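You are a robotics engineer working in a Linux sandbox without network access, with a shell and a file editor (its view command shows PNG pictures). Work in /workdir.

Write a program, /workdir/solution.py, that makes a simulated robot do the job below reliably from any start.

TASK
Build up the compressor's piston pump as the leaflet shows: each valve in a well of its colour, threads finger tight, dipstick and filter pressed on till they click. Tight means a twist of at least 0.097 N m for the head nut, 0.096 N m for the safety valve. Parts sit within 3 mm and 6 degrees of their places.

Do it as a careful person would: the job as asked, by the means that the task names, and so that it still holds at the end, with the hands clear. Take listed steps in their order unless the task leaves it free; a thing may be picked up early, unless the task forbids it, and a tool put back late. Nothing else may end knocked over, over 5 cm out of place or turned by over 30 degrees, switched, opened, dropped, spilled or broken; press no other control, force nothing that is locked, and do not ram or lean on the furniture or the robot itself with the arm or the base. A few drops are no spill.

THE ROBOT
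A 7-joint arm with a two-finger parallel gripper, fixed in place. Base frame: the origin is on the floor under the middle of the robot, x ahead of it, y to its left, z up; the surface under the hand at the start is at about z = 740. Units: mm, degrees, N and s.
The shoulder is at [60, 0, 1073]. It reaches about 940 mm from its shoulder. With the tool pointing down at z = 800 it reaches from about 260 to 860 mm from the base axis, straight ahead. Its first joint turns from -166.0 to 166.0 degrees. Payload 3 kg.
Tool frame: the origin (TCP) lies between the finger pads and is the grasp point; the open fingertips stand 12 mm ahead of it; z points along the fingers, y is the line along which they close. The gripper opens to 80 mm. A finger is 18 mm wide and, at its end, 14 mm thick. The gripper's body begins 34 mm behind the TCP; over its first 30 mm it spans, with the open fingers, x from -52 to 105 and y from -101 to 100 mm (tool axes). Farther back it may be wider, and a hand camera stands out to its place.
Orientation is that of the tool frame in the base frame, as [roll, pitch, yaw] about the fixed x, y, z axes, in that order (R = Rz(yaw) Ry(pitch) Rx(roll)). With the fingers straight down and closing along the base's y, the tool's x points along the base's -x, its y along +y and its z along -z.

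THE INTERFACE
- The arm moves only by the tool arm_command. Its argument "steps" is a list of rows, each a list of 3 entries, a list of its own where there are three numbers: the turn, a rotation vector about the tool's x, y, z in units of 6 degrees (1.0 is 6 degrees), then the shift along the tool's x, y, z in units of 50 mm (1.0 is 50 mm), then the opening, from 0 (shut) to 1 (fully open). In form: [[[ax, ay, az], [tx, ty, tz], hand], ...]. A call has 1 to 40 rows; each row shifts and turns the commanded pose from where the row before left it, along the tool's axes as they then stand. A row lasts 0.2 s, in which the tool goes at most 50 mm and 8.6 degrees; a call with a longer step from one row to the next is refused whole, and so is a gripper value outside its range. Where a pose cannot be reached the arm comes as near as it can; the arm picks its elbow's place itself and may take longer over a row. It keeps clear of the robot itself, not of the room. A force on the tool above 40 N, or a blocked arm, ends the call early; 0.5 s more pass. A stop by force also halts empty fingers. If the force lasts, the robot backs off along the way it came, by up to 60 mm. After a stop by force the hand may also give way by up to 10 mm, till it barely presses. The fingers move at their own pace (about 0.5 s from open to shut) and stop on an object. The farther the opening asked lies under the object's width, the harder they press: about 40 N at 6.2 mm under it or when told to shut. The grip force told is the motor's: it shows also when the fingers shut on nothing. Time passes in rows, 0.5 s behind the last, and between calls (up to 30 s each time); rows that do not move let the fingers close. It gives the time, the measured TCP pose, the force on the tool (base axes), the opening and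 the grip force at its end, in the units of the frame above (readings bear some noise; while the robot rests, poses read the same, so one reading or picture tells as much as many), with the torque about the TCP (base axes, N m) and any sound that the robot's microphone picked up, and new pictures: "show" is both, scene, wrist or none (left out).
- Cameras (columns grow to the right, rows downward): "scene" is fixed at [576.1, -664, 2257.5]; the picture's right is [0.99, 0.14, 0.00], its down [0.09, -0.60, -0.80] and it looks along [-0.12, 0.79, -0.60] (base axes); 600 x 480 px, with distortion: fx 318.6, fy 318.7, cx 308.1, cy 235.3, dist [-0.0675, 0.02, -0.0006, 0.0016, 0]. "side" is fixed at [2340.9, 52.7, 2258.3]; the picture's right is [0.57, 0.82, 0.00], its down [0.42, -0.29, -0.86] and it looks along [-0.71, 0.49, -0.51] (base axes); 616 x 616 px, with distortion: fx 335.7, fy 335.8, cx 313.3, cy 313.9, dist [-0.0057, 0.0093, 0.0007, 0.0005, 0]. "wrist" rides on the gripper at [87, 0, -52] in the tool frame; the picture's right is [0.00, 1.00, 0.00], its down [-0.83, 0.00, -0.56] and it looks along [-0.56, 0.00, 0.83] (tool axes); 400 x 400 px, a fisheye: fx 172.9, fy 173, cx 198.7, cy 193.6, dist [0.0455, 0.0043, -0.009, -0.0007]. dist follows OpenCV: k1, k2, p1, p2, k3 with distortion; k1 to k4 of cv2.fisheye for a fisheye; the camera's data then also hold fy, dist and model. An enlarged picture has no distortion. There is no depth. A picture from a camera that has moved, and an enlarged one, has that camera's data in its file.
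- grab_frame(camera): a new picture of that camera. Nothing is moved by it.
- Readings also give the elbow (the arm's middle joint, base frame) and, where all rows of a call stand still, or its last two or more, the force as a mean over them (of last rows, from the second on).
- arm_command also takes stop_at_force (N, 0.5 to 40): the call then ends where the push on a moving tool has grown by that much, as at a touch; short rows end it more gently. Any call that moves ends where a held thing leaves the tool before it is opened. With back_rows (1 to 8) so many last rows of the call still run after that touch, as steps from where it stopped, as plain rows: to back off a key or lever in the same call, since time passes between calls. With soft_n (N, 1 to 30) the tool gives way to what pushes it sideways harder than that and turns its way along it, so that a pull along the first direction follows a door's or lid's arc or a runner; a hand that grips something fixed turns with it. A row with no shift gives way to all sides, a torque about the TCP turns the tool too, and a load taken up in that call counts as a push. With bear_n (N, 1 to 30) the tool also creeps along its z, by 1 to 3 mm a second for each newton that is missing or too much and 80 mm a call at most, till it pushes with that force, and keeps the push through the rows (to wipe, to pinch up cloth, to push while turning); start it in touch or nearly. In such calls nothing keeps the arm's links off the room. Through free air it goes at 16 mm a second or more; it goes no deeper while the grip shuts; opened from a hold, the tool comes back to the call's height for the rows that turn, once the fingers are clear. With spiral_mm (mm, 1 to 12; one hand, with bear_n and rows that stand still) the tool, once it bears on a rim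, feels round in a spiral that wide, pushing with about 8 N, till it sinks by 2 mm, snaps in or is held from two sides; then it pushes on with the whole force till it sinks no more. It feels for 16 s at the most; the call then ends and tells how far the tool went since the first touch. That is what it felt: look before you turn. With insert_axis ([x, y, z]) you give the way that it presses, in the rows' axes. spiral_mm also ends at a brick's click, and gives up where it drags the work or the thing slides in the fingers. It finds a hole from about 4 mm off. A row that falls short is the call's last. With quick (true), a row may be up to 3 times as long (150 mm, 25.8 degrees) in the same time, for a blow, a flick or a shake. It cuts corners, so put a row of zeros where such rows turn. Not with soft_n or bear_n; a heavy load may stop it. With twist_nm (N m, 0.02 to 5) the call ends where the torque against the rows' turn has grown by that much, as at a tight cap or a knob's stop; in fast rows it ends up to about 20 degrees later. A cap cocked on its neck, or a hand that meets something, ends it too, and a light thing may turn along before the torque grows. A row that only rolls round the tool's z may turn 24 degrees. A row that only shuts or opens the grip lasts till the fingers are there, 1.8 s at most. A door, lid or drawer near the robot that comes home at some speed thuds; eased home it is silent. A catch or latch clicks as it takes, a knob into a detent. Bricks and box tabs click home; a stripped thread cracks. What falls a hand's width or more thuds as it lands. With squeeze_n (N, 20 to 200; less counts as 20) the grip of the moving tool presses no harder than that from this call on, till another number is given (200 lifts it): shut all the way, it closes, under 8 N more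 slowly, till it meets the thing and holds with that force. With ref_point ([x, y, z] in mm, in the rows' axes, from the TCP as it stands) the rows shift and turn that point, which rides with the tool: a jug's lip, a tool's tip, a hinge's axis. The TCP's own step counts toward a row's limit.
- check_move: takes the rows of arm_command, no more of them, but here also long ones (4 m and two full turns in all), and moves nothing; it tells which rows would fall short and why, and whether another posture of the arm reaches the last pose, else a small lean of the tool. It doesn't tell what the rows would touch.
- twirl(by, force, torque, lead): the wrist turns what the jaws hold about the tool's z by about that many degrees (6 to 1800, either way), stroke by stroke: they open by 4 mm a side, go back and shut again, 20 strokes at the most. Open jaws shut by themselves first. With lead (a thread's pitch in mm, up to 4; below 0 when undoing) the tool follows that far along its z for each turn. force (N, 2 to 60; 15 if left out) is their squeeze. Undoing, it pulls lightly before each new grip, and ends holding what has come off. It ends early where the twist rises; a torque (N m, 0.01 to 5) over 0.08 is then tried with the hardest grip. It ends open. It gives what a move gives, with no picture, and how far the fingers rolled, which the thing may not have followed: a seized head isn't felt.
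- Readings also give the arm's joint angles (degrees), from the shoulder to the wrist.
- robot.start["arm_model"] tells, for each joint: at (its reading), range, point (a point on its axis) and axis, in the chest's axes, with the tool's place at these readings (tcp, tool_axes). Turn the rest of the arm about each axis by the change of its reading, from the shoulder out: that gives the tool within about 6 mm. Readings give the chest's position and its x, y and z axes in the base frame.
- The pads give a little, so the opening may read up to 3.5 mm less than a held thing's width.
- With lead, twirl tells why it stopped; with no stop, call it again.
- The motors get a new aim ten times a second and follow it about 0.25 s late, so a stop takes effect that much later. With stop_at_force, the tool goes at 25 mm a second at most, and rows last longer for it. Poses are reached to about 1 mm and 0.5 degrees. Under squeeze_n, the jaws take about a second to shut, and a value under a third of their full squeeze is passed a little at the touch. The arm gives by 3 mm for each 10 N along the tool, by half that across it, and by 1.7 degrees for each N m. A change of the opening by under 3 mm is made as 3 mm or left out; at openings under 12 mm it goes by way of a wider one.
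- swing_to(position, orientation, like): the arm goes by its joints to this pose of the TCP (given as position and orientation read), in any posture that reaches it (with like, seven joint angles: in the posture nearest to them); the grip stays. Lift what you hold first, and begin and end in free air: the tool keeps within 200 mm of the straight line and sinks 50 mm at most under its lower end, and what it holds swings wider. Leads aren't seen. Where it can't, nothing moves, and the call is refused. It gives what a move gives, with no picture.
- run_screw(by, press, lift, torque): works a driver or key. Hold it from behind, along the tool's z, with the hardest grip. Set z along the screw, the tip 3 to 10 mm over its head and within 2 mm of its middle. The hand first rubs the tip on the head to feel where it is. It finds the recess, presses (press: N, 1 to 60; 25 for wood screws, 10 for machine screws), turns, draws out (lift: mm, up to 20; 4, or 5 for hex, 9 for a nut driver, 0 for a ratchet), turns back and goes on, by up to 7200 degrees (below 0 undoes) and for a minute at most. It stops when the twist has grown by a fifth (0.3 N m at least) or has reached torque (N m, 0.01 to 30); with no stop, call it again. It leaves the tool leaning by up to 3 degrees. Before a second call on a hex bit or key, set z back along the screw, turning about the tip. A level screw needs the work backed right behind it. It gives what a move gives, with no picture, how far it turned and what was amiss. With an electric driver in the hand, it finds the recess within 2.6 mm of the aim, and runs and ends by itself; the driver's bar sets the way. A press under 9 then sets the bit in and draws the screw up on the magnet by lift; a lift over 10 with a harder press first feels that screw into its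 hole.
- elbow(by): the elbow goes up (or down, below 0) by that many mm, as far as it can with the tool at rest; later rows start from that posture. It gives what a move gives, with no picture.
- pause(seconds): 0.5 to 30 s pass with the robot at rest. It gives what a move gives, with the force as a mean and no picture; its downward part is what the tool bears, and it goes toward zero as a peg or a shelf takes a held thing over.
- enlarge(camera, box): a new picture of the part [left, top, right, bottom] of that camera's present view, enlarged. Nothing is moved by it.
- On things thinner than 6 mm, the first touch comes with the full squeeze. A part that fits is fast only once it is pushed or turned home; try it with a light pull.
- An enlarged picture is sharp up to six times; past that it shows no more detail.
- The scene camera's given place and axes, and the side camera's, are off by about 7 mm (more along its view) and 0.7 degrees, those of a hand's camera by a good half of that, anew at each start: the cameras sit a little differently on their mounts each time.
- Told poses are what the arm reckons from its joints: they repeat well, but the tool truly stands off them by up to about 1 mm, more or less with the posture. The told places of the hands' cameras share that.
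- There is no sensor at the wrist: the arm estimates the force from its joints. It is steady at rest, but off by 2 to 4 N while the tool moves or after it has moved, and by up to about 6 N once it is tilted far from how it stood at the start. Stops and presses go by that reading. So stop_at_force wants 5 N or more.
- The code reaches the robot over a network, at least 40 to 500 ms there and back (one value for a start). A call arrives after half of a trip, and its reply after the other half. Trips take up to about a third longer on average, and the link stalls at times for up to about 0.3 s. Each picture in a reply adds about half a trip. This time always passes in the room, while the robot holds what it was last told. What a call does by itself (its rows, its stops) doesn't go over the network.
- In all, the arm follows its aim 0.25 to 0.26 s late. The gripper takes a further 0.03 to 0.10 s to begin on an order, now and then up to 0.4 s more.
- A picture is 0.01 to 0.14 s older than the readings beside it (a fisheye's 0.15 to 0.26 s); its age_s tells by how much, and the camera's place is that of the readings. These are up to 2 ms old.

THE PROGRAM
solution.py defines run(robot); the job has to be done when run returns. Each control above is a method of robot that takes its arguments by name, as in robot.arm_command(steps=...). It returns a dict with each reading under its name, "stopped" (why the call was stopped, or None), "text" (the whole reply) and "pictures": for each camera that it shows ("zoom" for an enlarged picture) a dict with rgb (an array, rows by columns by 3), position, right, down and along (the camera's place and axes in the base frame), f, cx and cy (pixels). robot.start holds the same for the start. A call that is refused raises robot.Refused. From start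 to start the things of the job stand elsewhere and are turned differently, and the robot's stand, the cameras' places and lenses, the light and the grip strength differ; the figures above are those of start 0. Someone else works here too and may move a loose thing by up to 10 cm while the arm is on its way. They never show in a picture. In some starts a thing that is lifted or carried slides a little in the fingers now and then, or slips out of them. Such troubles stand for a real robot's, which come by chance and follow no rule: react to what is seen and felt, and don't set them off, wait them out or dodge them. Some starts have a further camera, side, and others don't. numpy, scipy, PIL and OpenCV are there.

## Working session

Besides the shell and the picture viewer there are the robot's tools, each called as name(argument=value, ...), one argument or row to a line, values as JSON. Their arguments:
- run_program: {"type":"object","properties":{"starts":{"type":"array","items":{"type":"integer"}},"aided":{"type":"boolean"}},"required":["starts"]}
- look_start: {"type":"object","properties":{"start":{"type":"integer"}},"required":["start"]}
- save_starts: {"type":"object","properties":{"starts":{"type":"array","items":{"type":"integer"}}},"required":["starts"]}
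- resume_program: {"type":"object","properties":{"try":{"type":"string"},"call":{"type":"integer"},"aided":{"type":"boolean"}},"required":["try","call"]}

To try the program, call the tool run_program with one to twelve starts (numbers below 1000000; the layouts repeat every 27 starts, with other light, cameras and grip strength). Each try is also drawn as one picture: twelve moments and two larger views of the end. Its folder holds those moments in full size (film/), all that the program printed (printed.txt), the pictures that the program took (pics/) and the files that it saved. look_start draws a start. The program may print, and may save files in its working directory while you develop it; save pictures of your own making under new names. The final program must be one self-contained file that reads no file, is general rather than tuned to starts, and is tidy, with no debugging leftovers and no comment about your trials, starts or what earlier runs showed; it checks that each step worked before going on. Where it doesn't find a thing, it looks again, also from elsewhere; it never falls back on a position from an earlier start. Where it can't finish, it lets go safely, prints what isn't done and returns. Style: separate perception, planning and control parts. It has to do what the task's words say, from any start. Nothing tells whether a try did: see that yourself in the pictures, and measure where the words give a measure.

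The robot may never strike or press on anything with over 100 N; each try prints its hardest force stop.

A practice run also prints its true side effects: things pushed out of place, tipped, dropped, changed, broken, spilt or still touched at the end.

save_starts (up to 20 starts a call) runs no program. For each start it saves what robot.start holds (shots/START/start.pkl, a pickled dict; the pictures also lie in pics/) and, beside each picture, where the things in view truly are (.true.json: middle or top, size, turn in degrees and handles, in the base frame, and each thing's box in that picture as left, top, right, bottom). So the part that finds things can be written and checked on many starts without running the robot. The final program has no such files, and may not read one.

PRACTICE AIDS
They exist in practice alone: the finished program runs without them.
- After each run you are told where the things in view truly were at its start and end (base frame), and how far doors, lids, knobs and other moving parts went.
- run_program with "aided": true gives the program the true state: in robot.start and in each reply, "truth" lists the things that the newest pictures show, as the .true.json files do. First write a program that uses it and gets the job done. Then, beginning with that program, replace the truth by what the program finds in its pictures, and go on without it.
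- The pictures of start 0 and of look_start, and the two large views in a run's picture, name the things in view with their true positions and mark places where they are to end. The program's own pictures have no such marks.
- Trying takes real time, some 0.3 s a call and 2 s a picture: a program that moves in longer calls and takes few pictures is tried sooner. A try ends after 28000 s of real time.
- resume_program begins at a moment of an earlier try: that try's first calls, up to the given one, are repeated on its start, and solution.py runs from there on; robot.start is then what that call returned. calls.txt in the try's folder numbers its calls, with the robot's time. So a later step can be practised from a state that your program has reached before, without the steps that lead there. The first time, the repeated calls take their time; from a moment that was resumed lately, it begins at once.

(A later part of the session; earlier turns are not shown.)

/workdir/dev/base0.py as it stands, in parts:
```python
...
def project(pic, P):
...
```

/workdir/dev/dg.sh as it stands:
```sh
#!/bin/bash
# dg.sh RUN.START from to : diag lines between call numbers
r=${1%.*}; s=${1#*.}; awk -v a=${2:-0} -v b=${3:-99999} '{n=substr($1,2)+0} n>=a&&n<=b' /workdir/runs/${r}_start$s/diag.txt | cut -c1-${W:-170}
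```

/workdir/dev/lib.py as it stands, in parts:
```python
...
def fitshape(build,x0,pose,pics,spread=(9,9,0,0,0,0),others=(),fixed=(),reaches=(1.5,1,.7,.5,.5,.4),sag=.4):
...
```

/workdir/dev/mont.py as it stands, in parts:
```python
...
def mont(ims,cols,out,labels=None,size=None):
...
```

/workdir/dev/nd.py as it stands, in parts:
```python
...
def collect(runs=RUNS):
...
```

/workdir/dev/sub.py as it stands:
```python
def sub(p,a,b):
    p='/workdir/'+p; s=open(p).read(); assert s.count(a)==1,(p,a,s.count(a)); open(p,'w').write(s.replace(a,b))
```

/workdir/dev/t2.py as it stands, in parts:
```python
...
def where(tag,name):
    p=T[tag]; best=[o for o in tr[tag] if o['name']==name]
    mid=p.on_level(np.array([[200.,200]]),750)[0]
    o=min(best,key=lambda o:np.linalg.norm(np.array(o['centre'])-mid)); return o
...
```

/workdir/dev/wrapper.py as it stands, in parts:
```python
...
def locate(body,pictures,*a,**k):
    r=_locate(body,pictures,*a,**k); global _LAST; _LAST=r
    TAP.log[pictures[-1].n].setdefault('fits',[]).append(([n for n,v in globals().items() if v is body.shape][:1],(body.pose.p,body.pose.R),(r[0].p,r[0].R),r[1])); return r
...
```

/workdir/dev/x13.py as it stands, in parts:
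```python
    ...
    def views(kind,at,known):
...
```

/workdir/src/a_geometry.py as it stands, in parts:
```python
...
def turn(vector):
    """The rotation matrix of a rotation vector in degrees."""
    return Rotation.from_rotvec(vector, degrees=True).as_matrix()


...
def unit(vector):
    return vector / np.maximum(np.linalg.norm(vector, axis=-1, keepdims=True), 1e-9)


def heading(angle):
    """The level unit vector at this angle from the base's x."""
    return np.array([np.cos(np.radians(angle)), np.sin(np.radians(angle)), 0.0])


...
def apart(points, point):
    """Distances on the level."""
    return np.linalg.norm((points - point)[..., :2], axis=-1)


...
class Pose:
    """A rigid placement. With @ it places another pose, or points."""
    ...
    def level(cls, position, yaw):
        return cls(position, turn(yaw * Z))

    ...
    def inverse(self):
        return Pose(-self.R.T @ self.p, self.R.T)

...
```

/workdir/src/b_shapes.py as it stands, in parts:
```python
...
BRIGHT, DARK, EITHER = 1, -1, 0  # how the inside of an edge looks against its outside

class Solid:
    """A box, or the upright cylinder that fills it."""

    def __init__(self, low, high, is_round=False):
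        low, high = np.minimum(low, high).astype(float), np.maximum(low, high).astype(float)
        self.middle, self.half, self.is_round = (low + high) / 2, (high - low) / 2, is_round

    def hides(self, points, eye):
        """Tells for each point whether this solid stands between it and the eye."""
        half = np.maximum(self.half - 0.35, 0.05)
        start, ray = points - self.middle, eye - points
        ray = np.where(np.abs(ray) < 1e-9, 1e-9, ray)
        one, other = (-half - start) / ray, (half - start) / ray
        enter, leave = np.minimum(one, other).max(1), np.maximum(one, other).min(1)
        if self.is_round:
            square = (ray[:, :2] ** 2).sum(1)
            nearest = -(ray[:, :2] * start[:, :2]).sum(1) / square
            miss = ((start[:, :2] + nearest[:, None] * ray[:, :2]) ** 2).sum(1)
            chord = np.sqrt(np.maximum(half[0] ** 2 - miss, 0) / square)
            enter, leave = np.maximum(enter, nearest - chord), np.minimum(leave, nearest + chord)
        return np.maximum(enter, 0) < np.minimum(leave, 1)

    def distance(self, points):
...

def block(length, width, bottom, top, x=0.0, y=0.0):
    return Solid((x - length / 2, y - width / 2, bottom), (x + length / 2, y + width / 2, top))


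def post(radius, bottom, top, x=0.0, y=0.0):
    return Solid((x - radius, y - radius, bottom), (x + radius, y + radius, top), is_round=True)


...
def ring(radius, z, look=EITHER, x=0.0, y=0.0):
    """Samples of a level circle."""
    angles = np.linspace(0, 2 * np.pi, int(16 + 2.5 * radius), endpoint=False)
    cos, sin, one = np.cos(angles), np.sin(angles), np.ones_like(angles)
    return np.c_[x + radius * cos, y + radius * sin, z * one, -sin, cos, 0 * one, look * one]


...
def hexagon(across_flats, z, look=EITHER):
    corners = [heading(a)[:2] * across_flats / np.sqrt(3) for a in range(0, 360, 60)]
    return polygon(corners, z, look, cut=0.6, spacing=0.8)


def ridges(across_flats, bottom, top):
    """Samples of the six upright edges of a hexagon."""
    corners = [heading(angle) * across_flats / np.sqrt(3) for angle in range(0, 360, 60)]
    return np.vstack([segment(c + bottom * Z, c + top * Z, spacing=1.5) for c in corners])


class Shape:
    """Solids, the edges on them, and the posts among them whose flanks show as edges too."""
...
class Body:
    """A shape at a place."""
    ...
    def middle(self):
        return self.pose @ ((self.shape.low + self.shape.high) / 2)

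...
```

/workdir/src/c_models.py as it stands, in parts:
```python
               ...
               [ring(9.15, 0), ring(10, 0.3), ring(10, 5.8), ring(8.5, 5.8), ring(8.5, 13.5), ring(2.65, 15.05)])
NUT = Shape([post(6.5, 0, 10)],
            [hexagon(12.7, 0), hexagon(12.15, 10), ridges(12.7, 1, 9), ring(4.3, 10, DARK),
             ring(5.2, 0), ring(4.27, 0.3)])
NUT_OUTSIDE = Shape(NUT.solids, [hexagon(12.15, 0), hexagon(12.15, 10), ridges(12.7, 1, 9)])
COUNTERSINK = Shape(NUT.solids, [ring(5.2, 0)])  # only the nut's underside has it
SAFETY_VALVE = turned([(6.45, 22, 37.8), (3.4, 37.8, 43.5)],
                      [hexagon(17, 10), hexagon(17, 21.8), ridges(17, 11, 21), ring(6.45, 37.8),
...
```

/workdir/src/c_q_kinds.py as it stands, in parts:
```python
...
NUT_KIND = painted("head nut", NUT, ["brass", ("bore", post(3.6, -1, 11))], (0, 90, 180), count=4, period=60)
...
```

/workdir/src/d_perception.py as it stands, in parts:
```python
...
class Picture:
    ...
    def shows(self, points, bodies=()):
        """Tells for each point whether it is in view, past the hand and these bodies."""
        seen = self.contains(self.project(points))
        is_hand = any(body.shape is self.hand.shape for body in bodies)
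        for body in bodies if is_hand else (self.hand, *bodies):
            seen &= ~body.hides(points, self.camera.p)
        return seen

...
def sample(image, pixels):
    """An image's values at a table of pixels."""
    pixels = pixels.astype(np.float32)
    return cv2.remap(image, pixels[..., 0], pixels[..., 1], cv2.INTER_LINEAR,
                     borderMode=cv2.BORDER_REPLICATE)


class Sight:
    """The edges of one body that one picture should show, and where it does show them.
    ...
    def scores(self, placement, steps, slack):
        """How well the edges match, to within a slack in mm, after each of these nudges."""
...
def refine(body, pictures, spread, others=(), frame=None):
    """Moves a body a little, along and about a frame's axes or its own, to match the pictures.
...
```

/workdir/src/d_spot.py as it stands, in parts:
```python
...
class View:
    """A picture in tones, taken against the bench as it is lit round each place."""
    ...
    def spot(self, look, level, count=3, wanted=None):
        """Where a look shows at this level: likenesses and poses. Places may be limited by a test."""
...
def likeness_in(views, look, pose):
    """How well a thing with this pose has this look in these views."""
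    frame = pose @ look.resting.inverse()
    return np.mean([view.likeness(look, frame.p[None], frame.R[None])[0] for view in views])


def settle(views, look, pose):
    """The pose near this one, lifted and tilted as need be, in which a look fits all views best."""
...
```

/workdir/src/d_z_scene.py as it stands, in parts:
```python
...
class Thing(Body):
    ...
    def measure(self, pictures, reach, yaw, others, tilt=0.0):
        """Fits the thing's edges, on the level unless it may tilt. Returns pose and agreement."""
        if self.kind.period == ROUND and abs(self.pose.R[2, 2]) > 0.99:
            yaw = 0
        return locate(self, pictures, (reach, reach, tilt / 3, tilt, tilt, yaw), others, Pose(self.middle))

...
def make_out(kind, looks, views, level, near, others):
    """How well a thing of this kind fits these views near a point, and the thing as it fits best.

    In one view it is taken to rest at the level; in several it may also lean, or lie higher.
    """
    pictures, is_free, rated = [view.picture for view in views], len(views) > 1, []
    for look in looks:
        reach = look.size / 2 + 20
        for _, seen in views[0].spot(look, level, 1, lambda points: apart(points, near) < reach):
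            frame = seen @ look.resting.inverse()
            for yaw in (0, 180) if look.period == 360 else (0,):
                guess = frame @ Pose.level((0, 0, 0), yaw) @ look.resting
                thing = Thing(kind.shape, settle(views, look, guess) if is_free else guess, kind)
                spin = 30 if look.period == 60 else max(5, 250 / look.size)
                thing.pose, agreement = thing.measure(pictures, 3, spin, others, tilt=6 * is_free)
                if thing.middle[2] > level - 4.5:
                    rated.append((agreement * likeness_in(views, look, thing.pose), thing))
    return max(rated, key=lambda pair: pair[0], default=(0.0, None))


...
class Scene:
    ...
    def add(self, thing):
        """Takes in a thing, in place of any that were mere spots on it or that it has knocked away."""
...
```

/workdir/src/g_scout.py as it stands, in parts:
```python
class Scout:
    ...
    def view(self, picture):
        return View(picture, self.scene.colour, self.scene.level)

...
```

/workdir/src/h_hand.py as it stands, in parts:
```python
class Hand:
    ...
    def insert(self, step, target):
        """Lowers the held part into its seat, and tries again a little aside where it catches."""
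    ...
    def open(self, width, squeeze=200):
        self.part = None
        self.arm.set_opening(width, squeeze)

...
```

View /workdir/view/a.png

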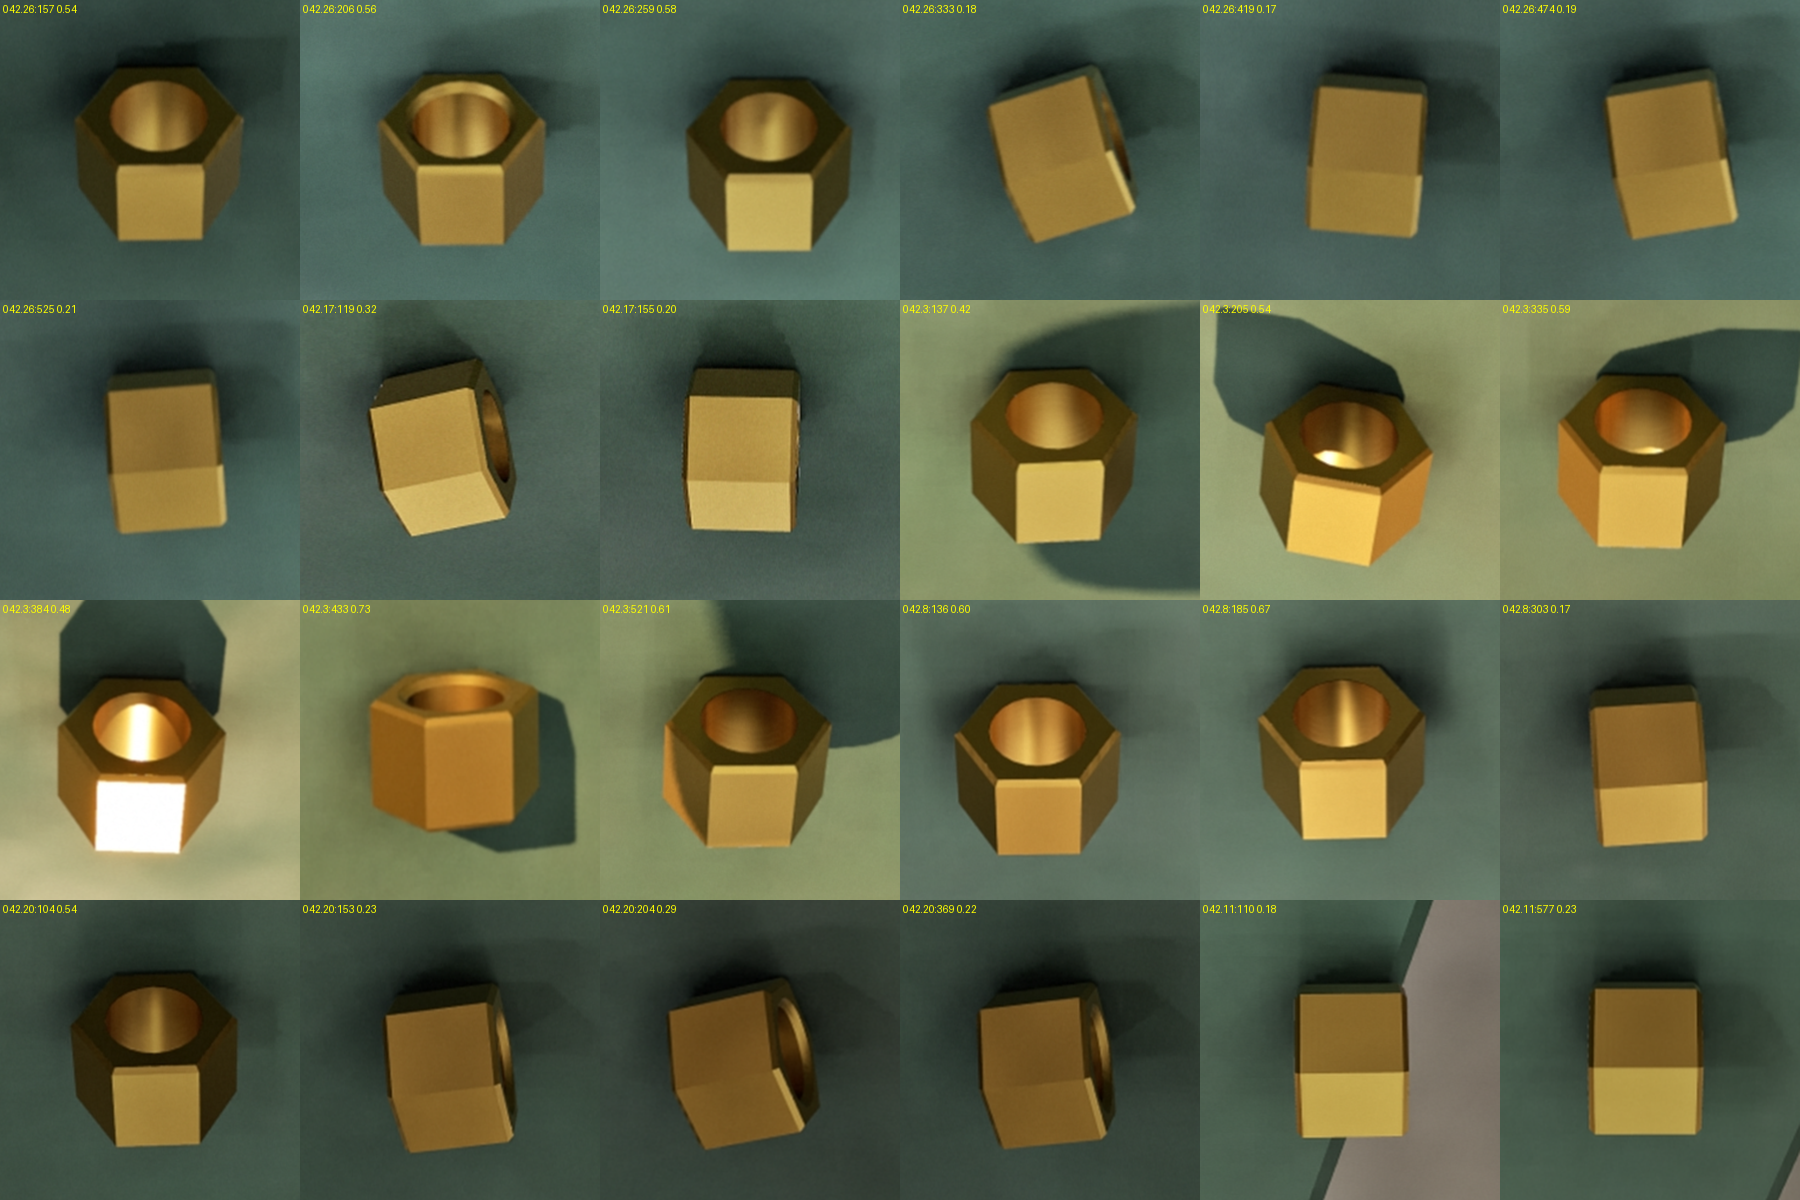

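```bash
cd /workdir && for s in 26 17 3 8 20 11 23 5; do W=130 dev/dg.sh 042.$s 60 700 | grep "HEAD NUT MOVE\|HOLD\|!! take\|!! look_at\|set down\|took\|held" | awk -v s=$s '/HEAD NUT MOVE/{if(l!="")print l; l=s" "$1" "$8$9" "$(NF-9)$(NF-8)" "$(NF-7)$(NF-6); next} l!=""{ $1="";$2=""; l=l" |"$0; if($0~/set down|!!/){print l; l=""}}' | grep -v "not where" | cut -c1-230; done
```

```text
26 [128 lean168 roll0 skew0 |  held [ 0.9 -0. 10.6 0.3 3. 0.7] 0.69 lag [ 1. -1.5 0.2] F [-1. 0. 0.] |  took ag 0.69 off [-0.4 -0.3 0. ] op 12.5 |  HOLD believed tilt 179 true 180 |  set down [639. 381. 755.] tilt 117
26 [153 lean78 roll0 skew-30 |  held [-7.9 0.1 3.4 0. 0.8 30.7] 0.69 lag [ 0.4 -0.9 -0.2] F [-2. 1. 1.] |  took ag 0.69 off [-0.1 -0.2 -0.6] op 13.6 |  HOLD believed tilt 90 true 90 |  set down [641. 380. 750.] tilt 29
26 [202 lean78 roll0 skew30 |  !! take Trouble('it has to be taken another way')
26 [206 lean60 roll0 skew-30 |  held [13.6 -0. 2. -1.7 -6.3 30.1] 0.61 lag [-1. -1.2 -0.1] F [ 0. 2. -2.] |  took ag 0.61 off [ 0.2 0.3 -0.9] op 13.4 |  HOLD believed tilt 88 true 90 |  set down [628. -32. 745.] tilt 30
26 [255 lean78 roll0 skew-30 |  !! look_at_held Trouble('it cannot be made out between the fingers')
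26 [304 lean168 roll0 skew0 |  held [-2.2 0. 11.2 0.1 5.2 -0.3] 0.72 lag [0.2 0.6 1. ] F [-0. 0. -1.] |  took ag 0.72 off [-0.1 -0.1 0. ] op 12.6 |  HOLD believed tilt 177 true 180 |  set down [654. 66. 752.] tilt 115
3 [133 lean78 roll0 skew-30 |  !! look_at_held Trouble('it cannot be made out between the fingers')
3 [201 lean78 roll0 skew-15 |  !! take Missing('the fingers did not get it')
3 [220 lean78 roll0 skew-15 |  !! take Missing('the fingers did not get it')
3 [239 lean78 roll0 skew15 |  !! take Trouble('it has to be taken another way')
3 [243 lean78 roll0 skew-15 |  !! take Missing('the fingers did not get it')
3 [262 lean78 roll0 skew-15 |  !! take Missing('the fingers did not get it')
3 [281 lean90 roll0 skew30 |  !! look_at_held Trouble('it cannot be made out between the fingers')
3 [306 lean168 roll0 skew0 |  held [-0.4 0.2 12.2 0.4 2.5 -0.2] 0.75 lag [-0.2 0.1 0.5] F [ 1. 1. -1.] |  took ag 0.75 off [ 0.1 0.1 -0. ] op 12.2 |  HOLD believed tilt 178 true 180 |  set down [594. 272. 752.] tilt 118
3 [331 lean78 roll0 skew30 |  !! look_at_held Trouble('it cannot be made out between the fingers')
3 [380 lean78 roll0 skew30 |  !! look_at_held Trouble('it cannot be made out between the fingers')
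3 [429 lean60 roll0 skew-15 |  !! take Missing('the fingers did not get it')
3 [448 lean78 roll0 skew-15 |  !! look_at_held Lost('it slipped out of the fingers')
3 [468 lean78 roll0 skew-15 |  held [-14.1 -0. 0.4 -0.2 -2.1 -0.7] 0.56 lag [-0.4 0.9 -0.1] F [ 3. 2. -1.] |  took ag 0.56 off [ 0.1 0.1 -0.7] op 11.7 |  HOLD believed tilt 91 true 91 |  set down [621. 321. 746.] tilt 29
3 [517 lean78 roll0 skew-30 |  !! look_at_held Trouble('it cannot be made out between the fingers')
8 [95 lean24 roll0 skew0 |  held [-0.6 0.1 -8.5 0.8 -0.4 0.1] 0.85 lag [0.4 0.3 1.1] F [-1. 0. -2.] |  took ag 0.85 off [2.4 0.1 0. ] op 12.4 |  HOLD believed tilt 1 true 0 |  set down [411. 541. 741.] tilt 2
8 [132 lean78 roll0 skew-30 |  !! look_at_held Trouble('it cannot be made out between the fingers')
8 [181 lean84 roll0 skew-30 |  !! look_at_held Trouble('it cannot be made out between the fingers')
8 [258 lean168 roll0 skew0 |  held [-0.4 0.1 11.9 0.7 6.1 -0.5] 0.72 lag [-0.8 -0.5 0.6] F [-1. -0. -1.] |  took ag 0.72 off [-0.7 0. 0. ] op 12.4 |  HOLD believed tilt 177 true 180 |  set down [661. 164. 753.] tilt 114
20 [100 lean78 roll0 skew30 |  held [-6.5 -0.2 1.8 -0.1 -1.5 30.6] 0.63 lag [ 1.6 -0.4 0.3] F [ 1. 2. -0.] |  took ag 0.63 off [-0.1 0.1 0.2] op 13.9 |  HOLD believed tilt 85 true 90 |  set down [507. 148. 749.] tilt 30
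23 [113 lean78 roll0 skew-30 |  held [-9.2 0. 2.2 0.7 0.5 28.9] 0.77 lag [-1.3 -0.8 -0.4] F [ 1. 0. -1.] |  took ag 0.77 off [-0.2 -0.3 0.2] op 13.3 |  HOLD believed tilt 90 true 90 |  set down [582. 420. 747.] tilt 29
5 [94 lean60 roll0 skew-30 |  held [ 9.5 -0.4 0.1 -0. -5.2 -0.5] 0.50 lag [-0.1 1.2 -0.1] F [ 1. -2. -2.] |  took ag 0.50 off [-0.1 -0.2 0.3] op 14.0 |  HOLD believed tilt 87 true 90 |  set down [124. 593. 747.] tilt 22
```

```bash
cd /workdir && python - <<'E'
import sys; sys.path.insert(0,'dev')
from sub import sub
sub('src/b_shapes.py','''class Solid:
    """A box, or the upright cylinder that fills it."""
''','''def passage(start, ray, limits):
    """At which share of their length rays enter and leave the room between each limit and its negative."""
    ray = np.where(np.abs(ray) < 1e-9, 1e-9, ray)
    one, other = (-limits - start) / ray, (limits - start) / ray
    return np.maximum(np.minimum(one, other).max(1), 0), np.minimum(np.maximum(one, other).min(1), 1)


class Solid:
    """A box, or the upright cylinder that fills it."""
''')
sub('src/b_shapes.py','''        ray = np.where(np.abs(ray) < 1e-9, 1e-9, ray)
        one, other = (-half - start) / ray, (half - start) / ray
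        enter, leave = np.minimum(one, other).max(1), np.maximum(one, other).min(1)
        if self.is_round:
            square = (ray[:, :2] ** 2).sum(1)
''','''        enter, leave = passage(start, ray, half)
        if self.is_round:
            square = (ray[:, :2] ** 2).sum(1) + 1e-12
''')
sub('src/b_shapes.py','''        return np.maximum(enter, 0) < np.minimum(leave, 1)
''','''        return enter < leave
''')
sub('src/b_shapes.py','''def block(length,''','''class Hexagon(Solid):
    """An upright hexagonal prism with bevelled ends."""

    def __init__(self, width, bottom, top, bevel):
        super().__init__((-width / 2, -width / 2, bottom), (width / 2, width / 2, top), is_round=True)
        flats = np.array([heading(angle) for angle in range(30, 360, 60)])
        self.normals = unit(np.vstack([Z, flats[:3], flats + Z])).T
        self.limits = np.repeat([self.half[2], width / 2, (width / 2 + self.half[2] - bevel) / 2 ** 0.5], [1, 3, 6])
        self.edges = np.vstack([hexagon(width - 2 * bevel, bottom), hexagon(width, bottom + bevel),
                                hexagon(width - 2 * bevel, top), hexagon(width, top - bevel),
                                ridges(width, bottom + 1, top - 1)])

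    def hides(self, points, eye):
        return np.less(*passage((points - self.middle) @ self.normals, (eye - points) @ self.normals,
                                self.limits - 0.02))

    def distance(self, points):
        return (np.abs((points - self.middle) @ self.normals) - self.limits).max(1)


def block(length,''')
E
cat > dev/n5.py <<'E'
from nd import *
D=collect()
pickle.dump(D,open('/tmp/nd.pkl','wb')) if 0 else None
def build(w=13,h=10,b=.4,r=4.25,rc=5.2):
    H=Hexagon(w,0,h,b); return Shape([H],[H.edges,ring(r,h),ring(rc,0)])
up=[d for d in D if d['what']=='take' and d['t'] and d['t']['tilt'] in(0,180)]
for d in up[::3]+[d for d in up if d['t']['tilt']==180]:
    p=d['pics'][0]; pose,ag=locate(Body(build(),d['pose']),[p],(4,4,0,0,0,8))
    old=locate(Body(NUT,d['pose']),[p],(4,4,0,0,0,8))
    print(d['run'],d['n'],d['t']['tilt'],round(pose.tilt),'%.2f old %.2f'%(ag,old[1]),(pose.p-old[0].p).round(2),'px/mm %.1f'%(p.focal/np.linalg.norm(p.camera.p-pose.p)),end=' ')
    fitshape(build,dict(w=13,h=10,b=.4,r=4.25,rc=5.2),pose,[p],(3,3,0,1,1,3),fixed=('w',),reaches=(.4,.3,.3,.25),sag=.01)
E
cd dev && python n5.py 2>&1 | paste - - | cut -c1-220
```

```text
042.26 84 0 0 0.88 old 0.80 [-0.04 -0.05  0.  ] px/mm 8.5 pose [232.09 414.74 740.73] 61.61 med 0.21 sag [0. 0. 0.] 	    h=10.13(0.08) b=0.45(0.03) r=4.26(0.03) rc=5.21(1.41)
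042.26 182 0 0 0.83 old 0.77 [-0.05 -0.05  0.  ] px/mm 8.5 pose [322.33 364.23 740.73] 59.78 med 0.25 sag [0. 0. 0.] 	    h=10.03(0.08) b=0.45(0.03) r=4.26(0.03) rc=5.21(1.41)
042.26 308 180 178 0.72 old 0.67 [0.02 0.36 0.01] px/mm 9.7 pose [646.69  53.66 750.92] -108.67 med 0.18 sag [0. 0. 0.] 	    h=10.06(0.07) b=0.46(0.02) r=4.26(1.41) rc=4.99(0.03)
042.3 113 0 0 0.94 old 0.83 [ 0.02 -0.06  0.  ] px/mm 8.8 pose [602.18 311.65 741.61] 107.41 med 0.23 sag [0. 0. 0.] 	    h=9.91(0.07) b=0.48(0.02) r=4.29(0.03) rc=5.21(1.41)
042.3 360 0 0 0.99 old 0.84 [-0.03 -0.04 -0.  ] px/mm 8.8 pose [593.1  272.38 741.29] 63.59 med 0.18 sag [0. 0. 0.] 	    h=10.04(0.07) b=0.48(0.02) r=4.29(0.03) rc=5.21(1.41)
042.3 547 0 0 0.90 old 0.87 [-0.06 -0.02 -0.  ] px/mm 8.9 pose [732.53 181.85 741.67] 64.61 med 0.19 sag [0. 0. 0.] 	    h=9.90(0.07) b=0.50(0.02) r=4.28(0.03) rc=5.21(1.41)
042.8 112 0 2 0.92 old 0.83 [ 0.05 -0.03 -0.  ] px/mm 8.4 pose [411.05 540.69 740.76] -179.84 med 0.21 sag [0. 0. 0.] 	    h=10.08(0.08) b=0.46(0.02) r=4.32(0.03) rc=5.21(1.41)
042.8 234 0 0 0.99 old 0.83 [-0.06 -0.02  0.  ] px/mm 8.3 pose [652.6    8.32 740.94] 18.18 med 0.18 sag [0. 0. 0.] 	    h=9.94(0.08) b=0.47(0.02) r=4.30(0.03) rc=5.21(1.41)
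042.20 80 0 0 0.87 old 0.78 [-0.04 -0.07  0.  ] px/mm 8.6 pose [434.43 352.44 740.15] 61.29 med 0.22 sag [0. 0. 0.] 	    h=10.14(0.07) b=0.47(0.03) r=4.33(0.03) rc=5.21(1.41)
042.23 93 0 0 0.90 old 0.79 [-0.05 -0.05  0.  ] px/mm 8.2 pose [499.26 257.86 740.06] 54.71 med 0.3 sag [0. 0. 0.] 	    h=10.15(0.08) b=0.47(0.03) r=4.30(0.03) rc=5.21(1.41)
042.5 74 0 0 0.97 old 0.84 [ 0.03 -0.05  0.  ] px/mm 7.8 pose [587.48  37.71 740.79] 128.98 med 0.23 sag [0. 0. 0.] 	    h=10.14(0.09) b=0.45(0.03) r=4.28(0.03) rc=5.21(1.41)
042.26 132 180 178 0.71 old 0.66 [-0.04  0.31  0.01] px/mm 9.7 pose [639.7  393.45 750.66] -82.67 med 0.24 sag [0. 0. 0.] 	    h=10.13(0.07) b=0.41(0.03) r=4.26(1.41) rc=5.03(0.03)
042.26 308 180 178 0.72 old 0.67 [0.02 0.36 0.01] px/mm 9.7 pose [646.69  53.66 750.92] -108.67 med 0.18 sag [0. 0. 0.] 	    h=10.06(0.07) b=0.46(0.02) r=4.26(1.41) rc=4.99(0.03)
042.3 310 180 178 0.68 old 0.72 [0.15 0.23 0.01] px/mm 10.0 pose [616.7  251.6  751.25] -124.77 med 0.19 sag [0. 0. 0.] 	    h=10.45(0.07) b=0.51(0.02) r=4.26(1.41) rc=4.99(0.03)
042.8 258 180 3 0.65 old 0.71 [0.25 0.33 0.02] px/mm 8.4 pose [648.53 167.68 740.38] 61.19 med 0.22 sag [0. 0. 0.] 	    h=9.24(0.07) b=-0.03(0.03) r=4.32(0.04) rc=5.21(1.41)
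042.8 262 180 177 0.70 old 0.72 [0.12 0.2  0.01] px/mm 9.4 pose [648.56 167.82 750.38] -118.75 med 0.23 sag [0. 0. 0.] 	    h=10.22(0.07) b=0.46(0.03) r=4.26(1.41) rc=5.07(0.03)
```

```bash
cd /workdir && python - <<'E'
import sys; sys.path.insert(0,'dev')
from sub import sub
sub('src/c_models.py','''NUT = Shape([post(6.5, 0, 10)],
            [hexagon(12.7, 0), hexagon(12.15, 10), ridges(12.7, 1, 9), ring(4.3, 10, DARK),
             ring(5.2, 0), ring(4.27, 0.3)])
NUT_OUTSIDE = Shape(NUT.solids, [hexagon(12.15, 0), hexagon(12.15, 10), ridges(12.7, 1, 9)])
COUNTERSINK = Shape(NUT.solids, [ring(5.2, 0)])  # only the nut's underside has it
''','''NUT_BODY = Hexagon(13, 0, 10, 0.47)
NUT = Shape([NUT_BODY], [NUT_BODY.edges, ring(4.3, 10), ring(5.0, 0)])
NUT_OUTSIDE = Shape([NUT_BODY], [NUT_BODY.edges])
COUNTERSINK = Shape([NUT_BODY], [ring(5.0, 0)])  # only the nut's underside has it
''')
sub('src/d_z_scene.py','''    pictures, is_free, rated = [view.picture for view in views], len(views) > 1, []
    for look in looks:
        reach = look.size / 2 + 20
        for _, seen in views[0].spot(look, level, 1, lambda points: apart(points, near) < reach):
            frame = seen @ look.resting.inverse()
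            for yaw in (0, 180) if look.period == 360 else (0,):
                guess = frame @ Pose.level((0, 0, 0), yaw) @ look.resting
                thing = Thing(kind.shape, settle(views, look, guess) if is_free else guess, kind)
                spin = 30 if look.period == 60 else max(5, 250 / look.size)
                thing.pose, agreement = thing.measure(pictures, 3, spin, others, tilt=6 * is_free)
                if thing.middle[2] > level - 4.5:
                    rated.append((agreement * likeness_in(views, look, thing.pose), thing))
    return max(rated, key=lambda pair: pair[0], default=(0.0, None))
''','''    pictures, rated = [view.picture for view in views], []

    def rate(look, guess, spin, tilt):
        thing = Thing(kind.shape, guess, kind)
        thing.pose, agreement = thing.measure(pictures, 3, spin, others, tilt)
        fit = agreement * likeness_in(views, look, thing.pose) * (thing.middle[2] > level - 4.5)
        return fit * (0.9 if tilt else 1), thing

    for look in looks:
        reach = look.size / 2 + 20
        spin = 30 if look.period == 60 else max(5, 300 / look.size)
        yaws = range(0, 360, 45 if look.size < 25 else 180) if look.period == 360 else [0]
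        for _, seen in views[0].spot(look, level, 1, lambda points: apart(points, near) < reach):
            frame = seen @ look.resting.inverse()
            guesses = [frame @ Pose.level((0, 0, 0), yaw) @ look.resting for yaw in yaws]
            resting = [rate(look, guess, spin, 0) for guess in guesses]
            rated += resting
            if len(views) > 1:
                best = sorted(zip(resting, guesses), key=lambda pair: -pair[0][0])[:2]
                rated += [rate(look, settle(views, look, guess), spin, 6) for _, guess in best]
    return max(rated, key=lambda pair: pair[0], default=(0.0, None))
''')
E
cat > dev/n6.py <<'E'
from nd import *
import time
D=collect(); seen=set(); S=[]
for d in D:
    if d['what']=='study' and d['t']:
        key=(d['run'],tuple(np.round(np.array(d['t']['centre'])/8)),d['t']['tilt'])
        if key not in seen: seen.add(key); S.append(d)
def votes(pose,pictures):
    pose=refine(Body(NUT_OUTSIDE,pose),pictures,(.5,.5,.5,3,3,3))[0]; over=Pose(10*Z,turn(180*X)); out=[]
    for p in pictures:
        for end,s in((pose,'B'),(pose@over,'T')):
            sight=Sight(p,Body(COUNTERSINK,end)); c=unit(p.camera.p-end.p)@end.R[:,2]
            if len(sight.edges)>20 and c<-.2: out.append('%s%.2f(c%.1f)'%(s,sight.scores(p.camera.inverse()@end,np.zeros((1,6)),.25)[0],-c))
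    return ' '.join(out)
def one(i):
    d=S[i]; t0=time.time(); V=[View(p,d['colour'],d['level']) for p in d['pics']]
    fit,t=make_out(NUT_KIND,NUT_KIND.looks,V,d['level'],np.array(d['t']['centre']),[])
    if t is None: return f"{d['run']}:{d['n']} none",None
    ag=refine(t,d['pics'],(.1,.1,.1,.1,.1,.1))[1]
    return f"{d['run']}:{d['n']} true {d['t']['tilt']} old {d['fit']:.2f} new {fit:.2f} ag {ag:.2f} tilt {t.pose.tilt:.0f} z {t.middle[2]-d['level']:.1f} err {apart(t.middle,np.array(d['t']['centre'])):.1f} {time.time()-t0:.0f}s {votes(t.pose,d['pics'])}",(t.pose.p,t.pose.R)
if __name__=='__main__':
    from multiprocessing import Pool
    R=Pool(2).map(one,range(len(S)))
    for r in sorted(R,key=lambda r:r[0].split()[2:3]): print(r[0])
    pickle.dump([r[1] for r in R],open('/tmp/n6.pkl','wb'))
E
cd dev && OMP_NUM_THREADS=1 timeout 570 python n6.py
```

```text
042.26:104 true 0 old 0.75 new 0.75 ag 0.85 tilt 0 z 5.0 err 1.4 5s T0.12(c0.8) T0.10(c0.8)
042.26:178 true 0 old 0.64 new 0.60 ag 0.74 tilt 1 z 5.6 err 1.7 3s T0.06(c0.8) T0.16(c0.8)
042.26:231 true 0 old 0.71 new 0.67 ag 0.86 tilt 0 z 5.4 err 1.8 4s T0.09(c0.8) T0.08(c0.8)
042.26:280 true 0 old 0.70 new 0.59 ag 0.70 tilt 0 z 5.0 err 1.3 4s T0.17(c0.8) T0.21(c0.8)
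042.3:109 true 0 old 0.72 new 0.68 ag 0.90 tilt 0 z 6.0 err 1.4 4s T0.05(c0.8) T0.02(c0.8)
042.3:158 true 0 old 0.62 new 0.61 ag 0.80 tilt 0 z 5.9 err 1.1 5s T0.22(c0.8) T0.05(c0.8)
042.3:356 true 0 old 0.73 new 0.70 ag 0.93 tilt 0 z 5.7 err 0.8 4s T0.13(c0.8) T0.03(c0.8)
042.3:405 true 0 old 0.62 new 0.61 ag 0.81 tilt 0 z 5.8 err 1.1 4s T0.23(c0.8) T0.02(c0.8)
042.3:493 true 0 old 0.72 new 0.66 ag 0.86 tilt 0 z 5.7 err 1.0 4s T0.09(c0.8) T0.03(c0.8)
042.3:543 true 0 old 0.71 new 0.66 ag 0.88 tilt 0 z 6.0 err 0.9 4s T0.14(c0.8) T0.07(c0.8)
042.8:95 true 0 old 0.74 new 0.71 ag 0.89 tilt 0 z 5.8 err 1.6 4s T0.06(c0.8) T0.14(c0.8)
042.8:157 true 0 old 0.54 new 0.54 ag 0.59 tilt 0 z 5.0 err 0.9 4s T0.05(c0.8) T0.37(c0.8)
042.8:206 true 0 old 0.80 new 0.70 ag 0.87 tilt 0 z 5.6 err 0.9 5s T0.05(c0.8) T0.08(c0.8)
042.8:230 true 0 old 0.68 new 0.67 ag 0.86 tilt 0 z 5.3 err 0.6 4s T0.05(c0.8) T0.08(c0.8)
042.8:547 true 0 old 0.81 new 0.81 ag 0.93 tilt 0 z 5.0 err 0.9 4s T0.08(c0.8) T0.07(c0.8)
042.20:125 true 0 old 0.79 new 0.72 ag 0.88 tilt 0 z 5.9 err 0.4 4s T0.03(c0.8) T0.05(c0.8)
042.23:138 true 0 old 0.72 new 0.63 ag 0.79 tilt 0 z 6.0 err 0.8 4s T0.17(c0.8) T0.10(c0.8)
042.5:119 true 0 old 0.68 new 0.68 ag 0.76 tilt 0 z 5.0 err 0.4 3s T0.21(c0.8) T0.33(c0.8)
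042.26:128 true 180 old 0.59 new 0.65 ag 0.84 tilt 180 z 5.4 err 1.4 4s B0.90(c0.8) B0.77(c0.8)
042.26:304 true 180 old 0.56 new 0.60 ag 0.80 tilt 180 z 5.7 err 1.8 4s B0.96(c0.8) B0.69(c0.8)
042.3:306 true 180 old 0.57 new 0.65 ag 0.92 tilt 180 z 6.2 err 1.0 4s B0.85(c0.8) B0.81(c0.8)
042.8:254 true 180 old 0.60 new 0.63 ag 0.83 tilt 180 z 5.5 err 0.6 4s B0.95(c0.8) B0.67(c0.8)
042.26:153 true 90 old 0.46 new 0.61 ag 0.72 tilt 90 z 6.5 err 1.6 4s T0.31(c0.5)
042.26:202 true 90 old 0.45 new 0.76 ag 0.82 tilt 90 z 6.5 err 1.3 4s B0.53(c0.5)
042.26:255 true 90 old 0.46 new 0.56 ag 0.75 tilt 90 z 7.0 err 1.8 4s B0.53(c0.3) T0.29(c0.4)
042.26:329 true 90 old 0.24 new 0.65 ag 0.81 tilt 90 z 7.2 err 2.0 4s T0.26(c0.5)
042.26:396 true 90 old 0.22 new 0.61 ag 0.70 tilt 90 z 6.5 err 1.5 4s T0.26(c0.5)
042.26:415 true 90 old 0.25 new 0.63 ag 0.80 tilt 90 z 7.1 err 2.2 4s T0.27(c0.5)
042.26:450 true 90 old 0.25 new 0.65 ag 0.81 tilt 90 z 6.9 err 2.1 3s T0.21(c0.5)
042.26:470 true 90 old 0.22 new 0.60 ag 0.75 tilt 90 z 7.2 err 2.2 4s T0.25(c0.5)
042.26:521 true 90 old 0.28 new 0.66 ag 0.82 tilt 90 z 7.0 err 2.2 4s T0.23(c0.5)
042.17:95 true 90 old 0.29 new 0.70 ag 0.88 tilt 90 z 7.4 err 1.0 4s B0.63(c0.5)
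042.17:115 true 90 old 0.27 new 0.59 ag 0.73 tilt 91 z 7.8 err 0.6 4s B0.60(c0.5)
042.17:151 true 90 old 0.29 new 0.70 ag 0.90 tilt 90 z 7.4 err 0.6 4s B0.66(c0.5)
042.3:133 true 90 old 0.39 new 0.57 ag 0.75 tilt 90 z 7.5 err 1.5 4s T0.35(c0.4) T0.31(c0.4)
042.3:182 true 90 old 0.44 new 0.54 ag 0.74 tilt 90 z 7.2 err 1.1 5s B0.73(c0.3) B0.54(c0.4)
042.3:201 true 90 old 0.48 new 0.58 ag 0.75 tilt 90 z 7.5 err 1.0 4s B0.77(c0.3) B0.50(c0.4)
042.3:220 true 90 old 0.44 new 0.54 ag 0.72 tilt 90 z 7.5 err 1.1 4s B0.75(c0.3) B0.45(c0.4)
042.3:239 true 90 old 0.42 new 0.47 ag 0.63 tilt 88 z 7.4 err 1.1 4s B0.63(c0.3) B0.37(c0.4)
042.3:281 true 90 old 0.46 new 0.59 ag 0.78 tilt 90 z 7.4 err 1.4 4s B0.75(c0.3) B0.58(c0.4)
042.3:331 true 90 old 0.42 new 0.59 ag 0.77 tilt 90 z 7.2 err 1.0 4s T0.14(c0.5)
042.3:380 true 90 old 0.47 new 0.51 ag 0.67 tilt 90 z 7.1 err 0.9 4s T0.46(c0.3) B0.67(c0.4)
042.3:429 true 90 old 0.45 new 0.54 ag 0.73 tilt 90 z 6.9 err 0.6 4s B0.71(c0.3) B0.48(c0.4)
042.3:448 true 90 old 0.49 new 0.54 ag 0.73 tilt 90 z 7.3 err 0.6 4s B0.72(c0.2) B0.53(c0.5)
042.3:468 true 90 old 0.50 new 0.62 ag 0.81 tilt 90 z 7.3 err 1.2 4s B0.74(c0.2) B0.57(c0.5)
042.3:517 true 90 old 0.37 new 0.65 ag 0.84 tilt 89 z 7.3 err 0.7 4s T0.06(c0.5)
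042.8:132 true 90 old 0.48 new 0.68 ag 0.81 tilt 90 z 6.5 err 1.4 4s T0.41(c0.5)
042.8:181 true 90 old 0.45 new 0.69 ag 0.82 tilt 90 z 6.5 err 1.4 4s B0.61(c0.2) B0.53(c0.4)
042.8:283 true 90 old 0.27 new 0.68 ag 0.77 tilt 90 z 6.5 err 1.4 4s T0.18(c0.5)
042.8:299 true 90 old 0.28 new 0.69 ag 0.77 tilt 90 z 6.5 err 0.6 4s T0.22(c0.5)
042.20:100 true 90 old 0.44 new 0.66 ag 0.84 tilt 90 z 7.3 err 0.4 4s T0.11(c0.5)
042.20:149 true 90 old 0.24 new 0.64 ag 0.81 tilt 90 z 7.4 err 0.3 3s B0.54(c0.5)
042.20:200 true 90 old 0.24 new 0.56 ag 0.72 tilt 90 z 7.4 err 0.4 4s B0.33(c0.4) B0.45(c0.2)
042.20:365 true 90 old 0.22 new 0.59 ag 0.74 tilt 90 z 7.4 err 0.4 4s B0.48(c0.5) B0.51(c0.2)
042.11:106 true 90 old 0.23 new 0.62 ag 0.84 tilt 90 z 7.3 err 0.1 4s T0.15(c0.5)
042.11:538 true 90 old 0.21 new 0.64 ag 0.82 tilt 90 z 7.0 err 0.5 3s T0.18(c0.5)
042.11:573 true 90 old 0.24 new 0.75 ag 0.84 tilt 90 z 6.5 err 0.4 3s T0.19(c0.5)
042.23:113 true 90 old 0.46 new 0.59 ag 0.70 tilt 90 z 6.5 err 0.7 4s T0.13(c0.5) B0.41(c0.2)
042.23:162 true 90 old 0.23 new 0.60 ag 0.77 tilt 90 z 7.6 err 0.4 4s B0.58(c0.5)
042.5:94 true 90 old 0.50 new 0.63 ag 0.75 tilt 90 z 6.5 err 0.9 4s B0.51(c0.3) B0.43(c0.4)
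042.5:143 true 90 old 0.20 new 0.67 ag 0.77 tilt 90 z 6.5 err 0.4 4s T0.25(c0.5)
```

```bash
cd /workdir && cat > dev/n7.py <<'E'
from n6 import *
POS=pickle.load(open('/tmp/n6.pkl','rb'))
def ends(pose,pictures):
    pose=refine(Body(NUT_OUTSIDE,pose),pictures,(.5,.5,.5,3,3,3))[0]; over=Pose(10*Z,turn(180*X)); out=[]
    for p in pictures:
        for end,s in((pose,'B'),(pose@over,'T')):
            c=-unit(p.camera.p-end.p)@end.R[:,2]
            if c>.15:
                a=np.radians(np.arange(0,360,6)); cir=np.c_[np.cos(a),np.sin(a),0*a]
                px=np.array([p.project(end@(r*cir)) for r in (4.7,5.4)]); ok=p.shows(end@(5*cir)) 
                col=np.log(sample(p.smooth,px)+20); dif=np.abs(col[0]-col[1]).mean(1)
                sep=np.linalg.norm(px[0]-px[1],axis=1)
                out.append((s,c,np.median(dif[ok]) if ok.sum()>10 else -1,np.percentile(dif[ok],30) if ok.sum()>10 else -1,p,end,sep.max()))
    return out
items=[]
for d,po in zip(S,POS):
    if 45<d['t']['tilt']<135 or 1: items+=[(d,e) for e in ends(Pose(*po),d['pics'])]
for d in D:
    if d['what']=='take' and d['t']:
        # pose from the nearest study
        k=[(abs(s['n']-d['n']),i) for i,s in enumerate(S) if s['run']==d['run'] and np.linalg.norm(np.subtract(s['t']['centre'],d['t']['centre']))<3 and s['t']['tilt']==d['t']['tilt']]
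        pose=Pose(*POS[min(k)[1]]) if k else d['pose']
        t=Thing(NUT,pose,NUT_KIND); t.pose,ag=t.measure(d['pics'],4,6,[])
        if ag>.42: items+=[(dict(d,ag=ag),e) for e in ends(t.pose,d['pics'])]
        else: print('poor',d['run'],d['n'],d['t']['tilt'],round(ag,2))
for tilt in (0,180):
    for w in('study','take'): print(tilt,w,np.sort([e[2] for d,e in items if d['t']['tilt']==tilt and d['what']==w]).round(2))
print('take ag lying',np.sort([d['ag'] for d,e in items if d['what']=='take' and 45<d['t']['tilt']<135]).round(2))
LY=[(d,e) for d,e in items if 45<d['t']['tilt']<135 and e[1]>.3]; LY.sort(key=lambda x:x[1][2]); print(len(LY))
ims=[];L=[]
for d,e in LY[::1+len(LY)//72]:
    p=e[4]; c=p.project(e[5].p); h=int(p.focal*8/np.linalg.norm(p.camera.p-e[5].p)); ims.append(cv2.getRectSubPix(p.rgb,(2*h,2*h),tuple(map(float,c)))); L.append(f"{d['what'][0]} {e[0]} c{e[1]:.1f} {e[2]:.2f} {e[3]:.2f}")
mont(ims,12,'/workdir/view/a.png',L,size=150)
E
cd dev && OMP_NUM_THREADS=1 timeout 570 python n7.py
```

```text
0 study [0.01 0.01 0.01 0.01 0.01 0.01 0.01 0.02 0.02 0.02 0.02 0.02 0.02 0.02 0.02 0.02 0.02 0.02 0.02 0.02 0.02 0.02 0.02 0.02 0.02 0.02 0.02 0.02 0.02 0.03 0.03 0.03 0.03 0.03 0.03 0.03]
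0 take [0.   0.   0.   0.01 0.01 0.01 0.01 0.01 0.01 0.01 0.01 0.01 0.01 0.01 0.01 0.01 0.01 0.01 0.01 0.01 0.01 0.01 0.01 0.01 0.01 0.01 0.01]
180 study [0.29 0.46 0.49 0.52 0.54 0.56 0.57 0.7 ]
180 take [0.39 0.47 0.5  0.57 0.87]
take ag lying [0.71 0.71 0.75 0.75 0.77 0.77 0.8  0.82 0.83 0.85 0.85 0.88 0.89 0.9  0.9  0.91 0.91 0.92 0.94 0.94 0.94 0.94 0.95 0.95 0.97 0.97 0.99 0.99 0.99]
67
```

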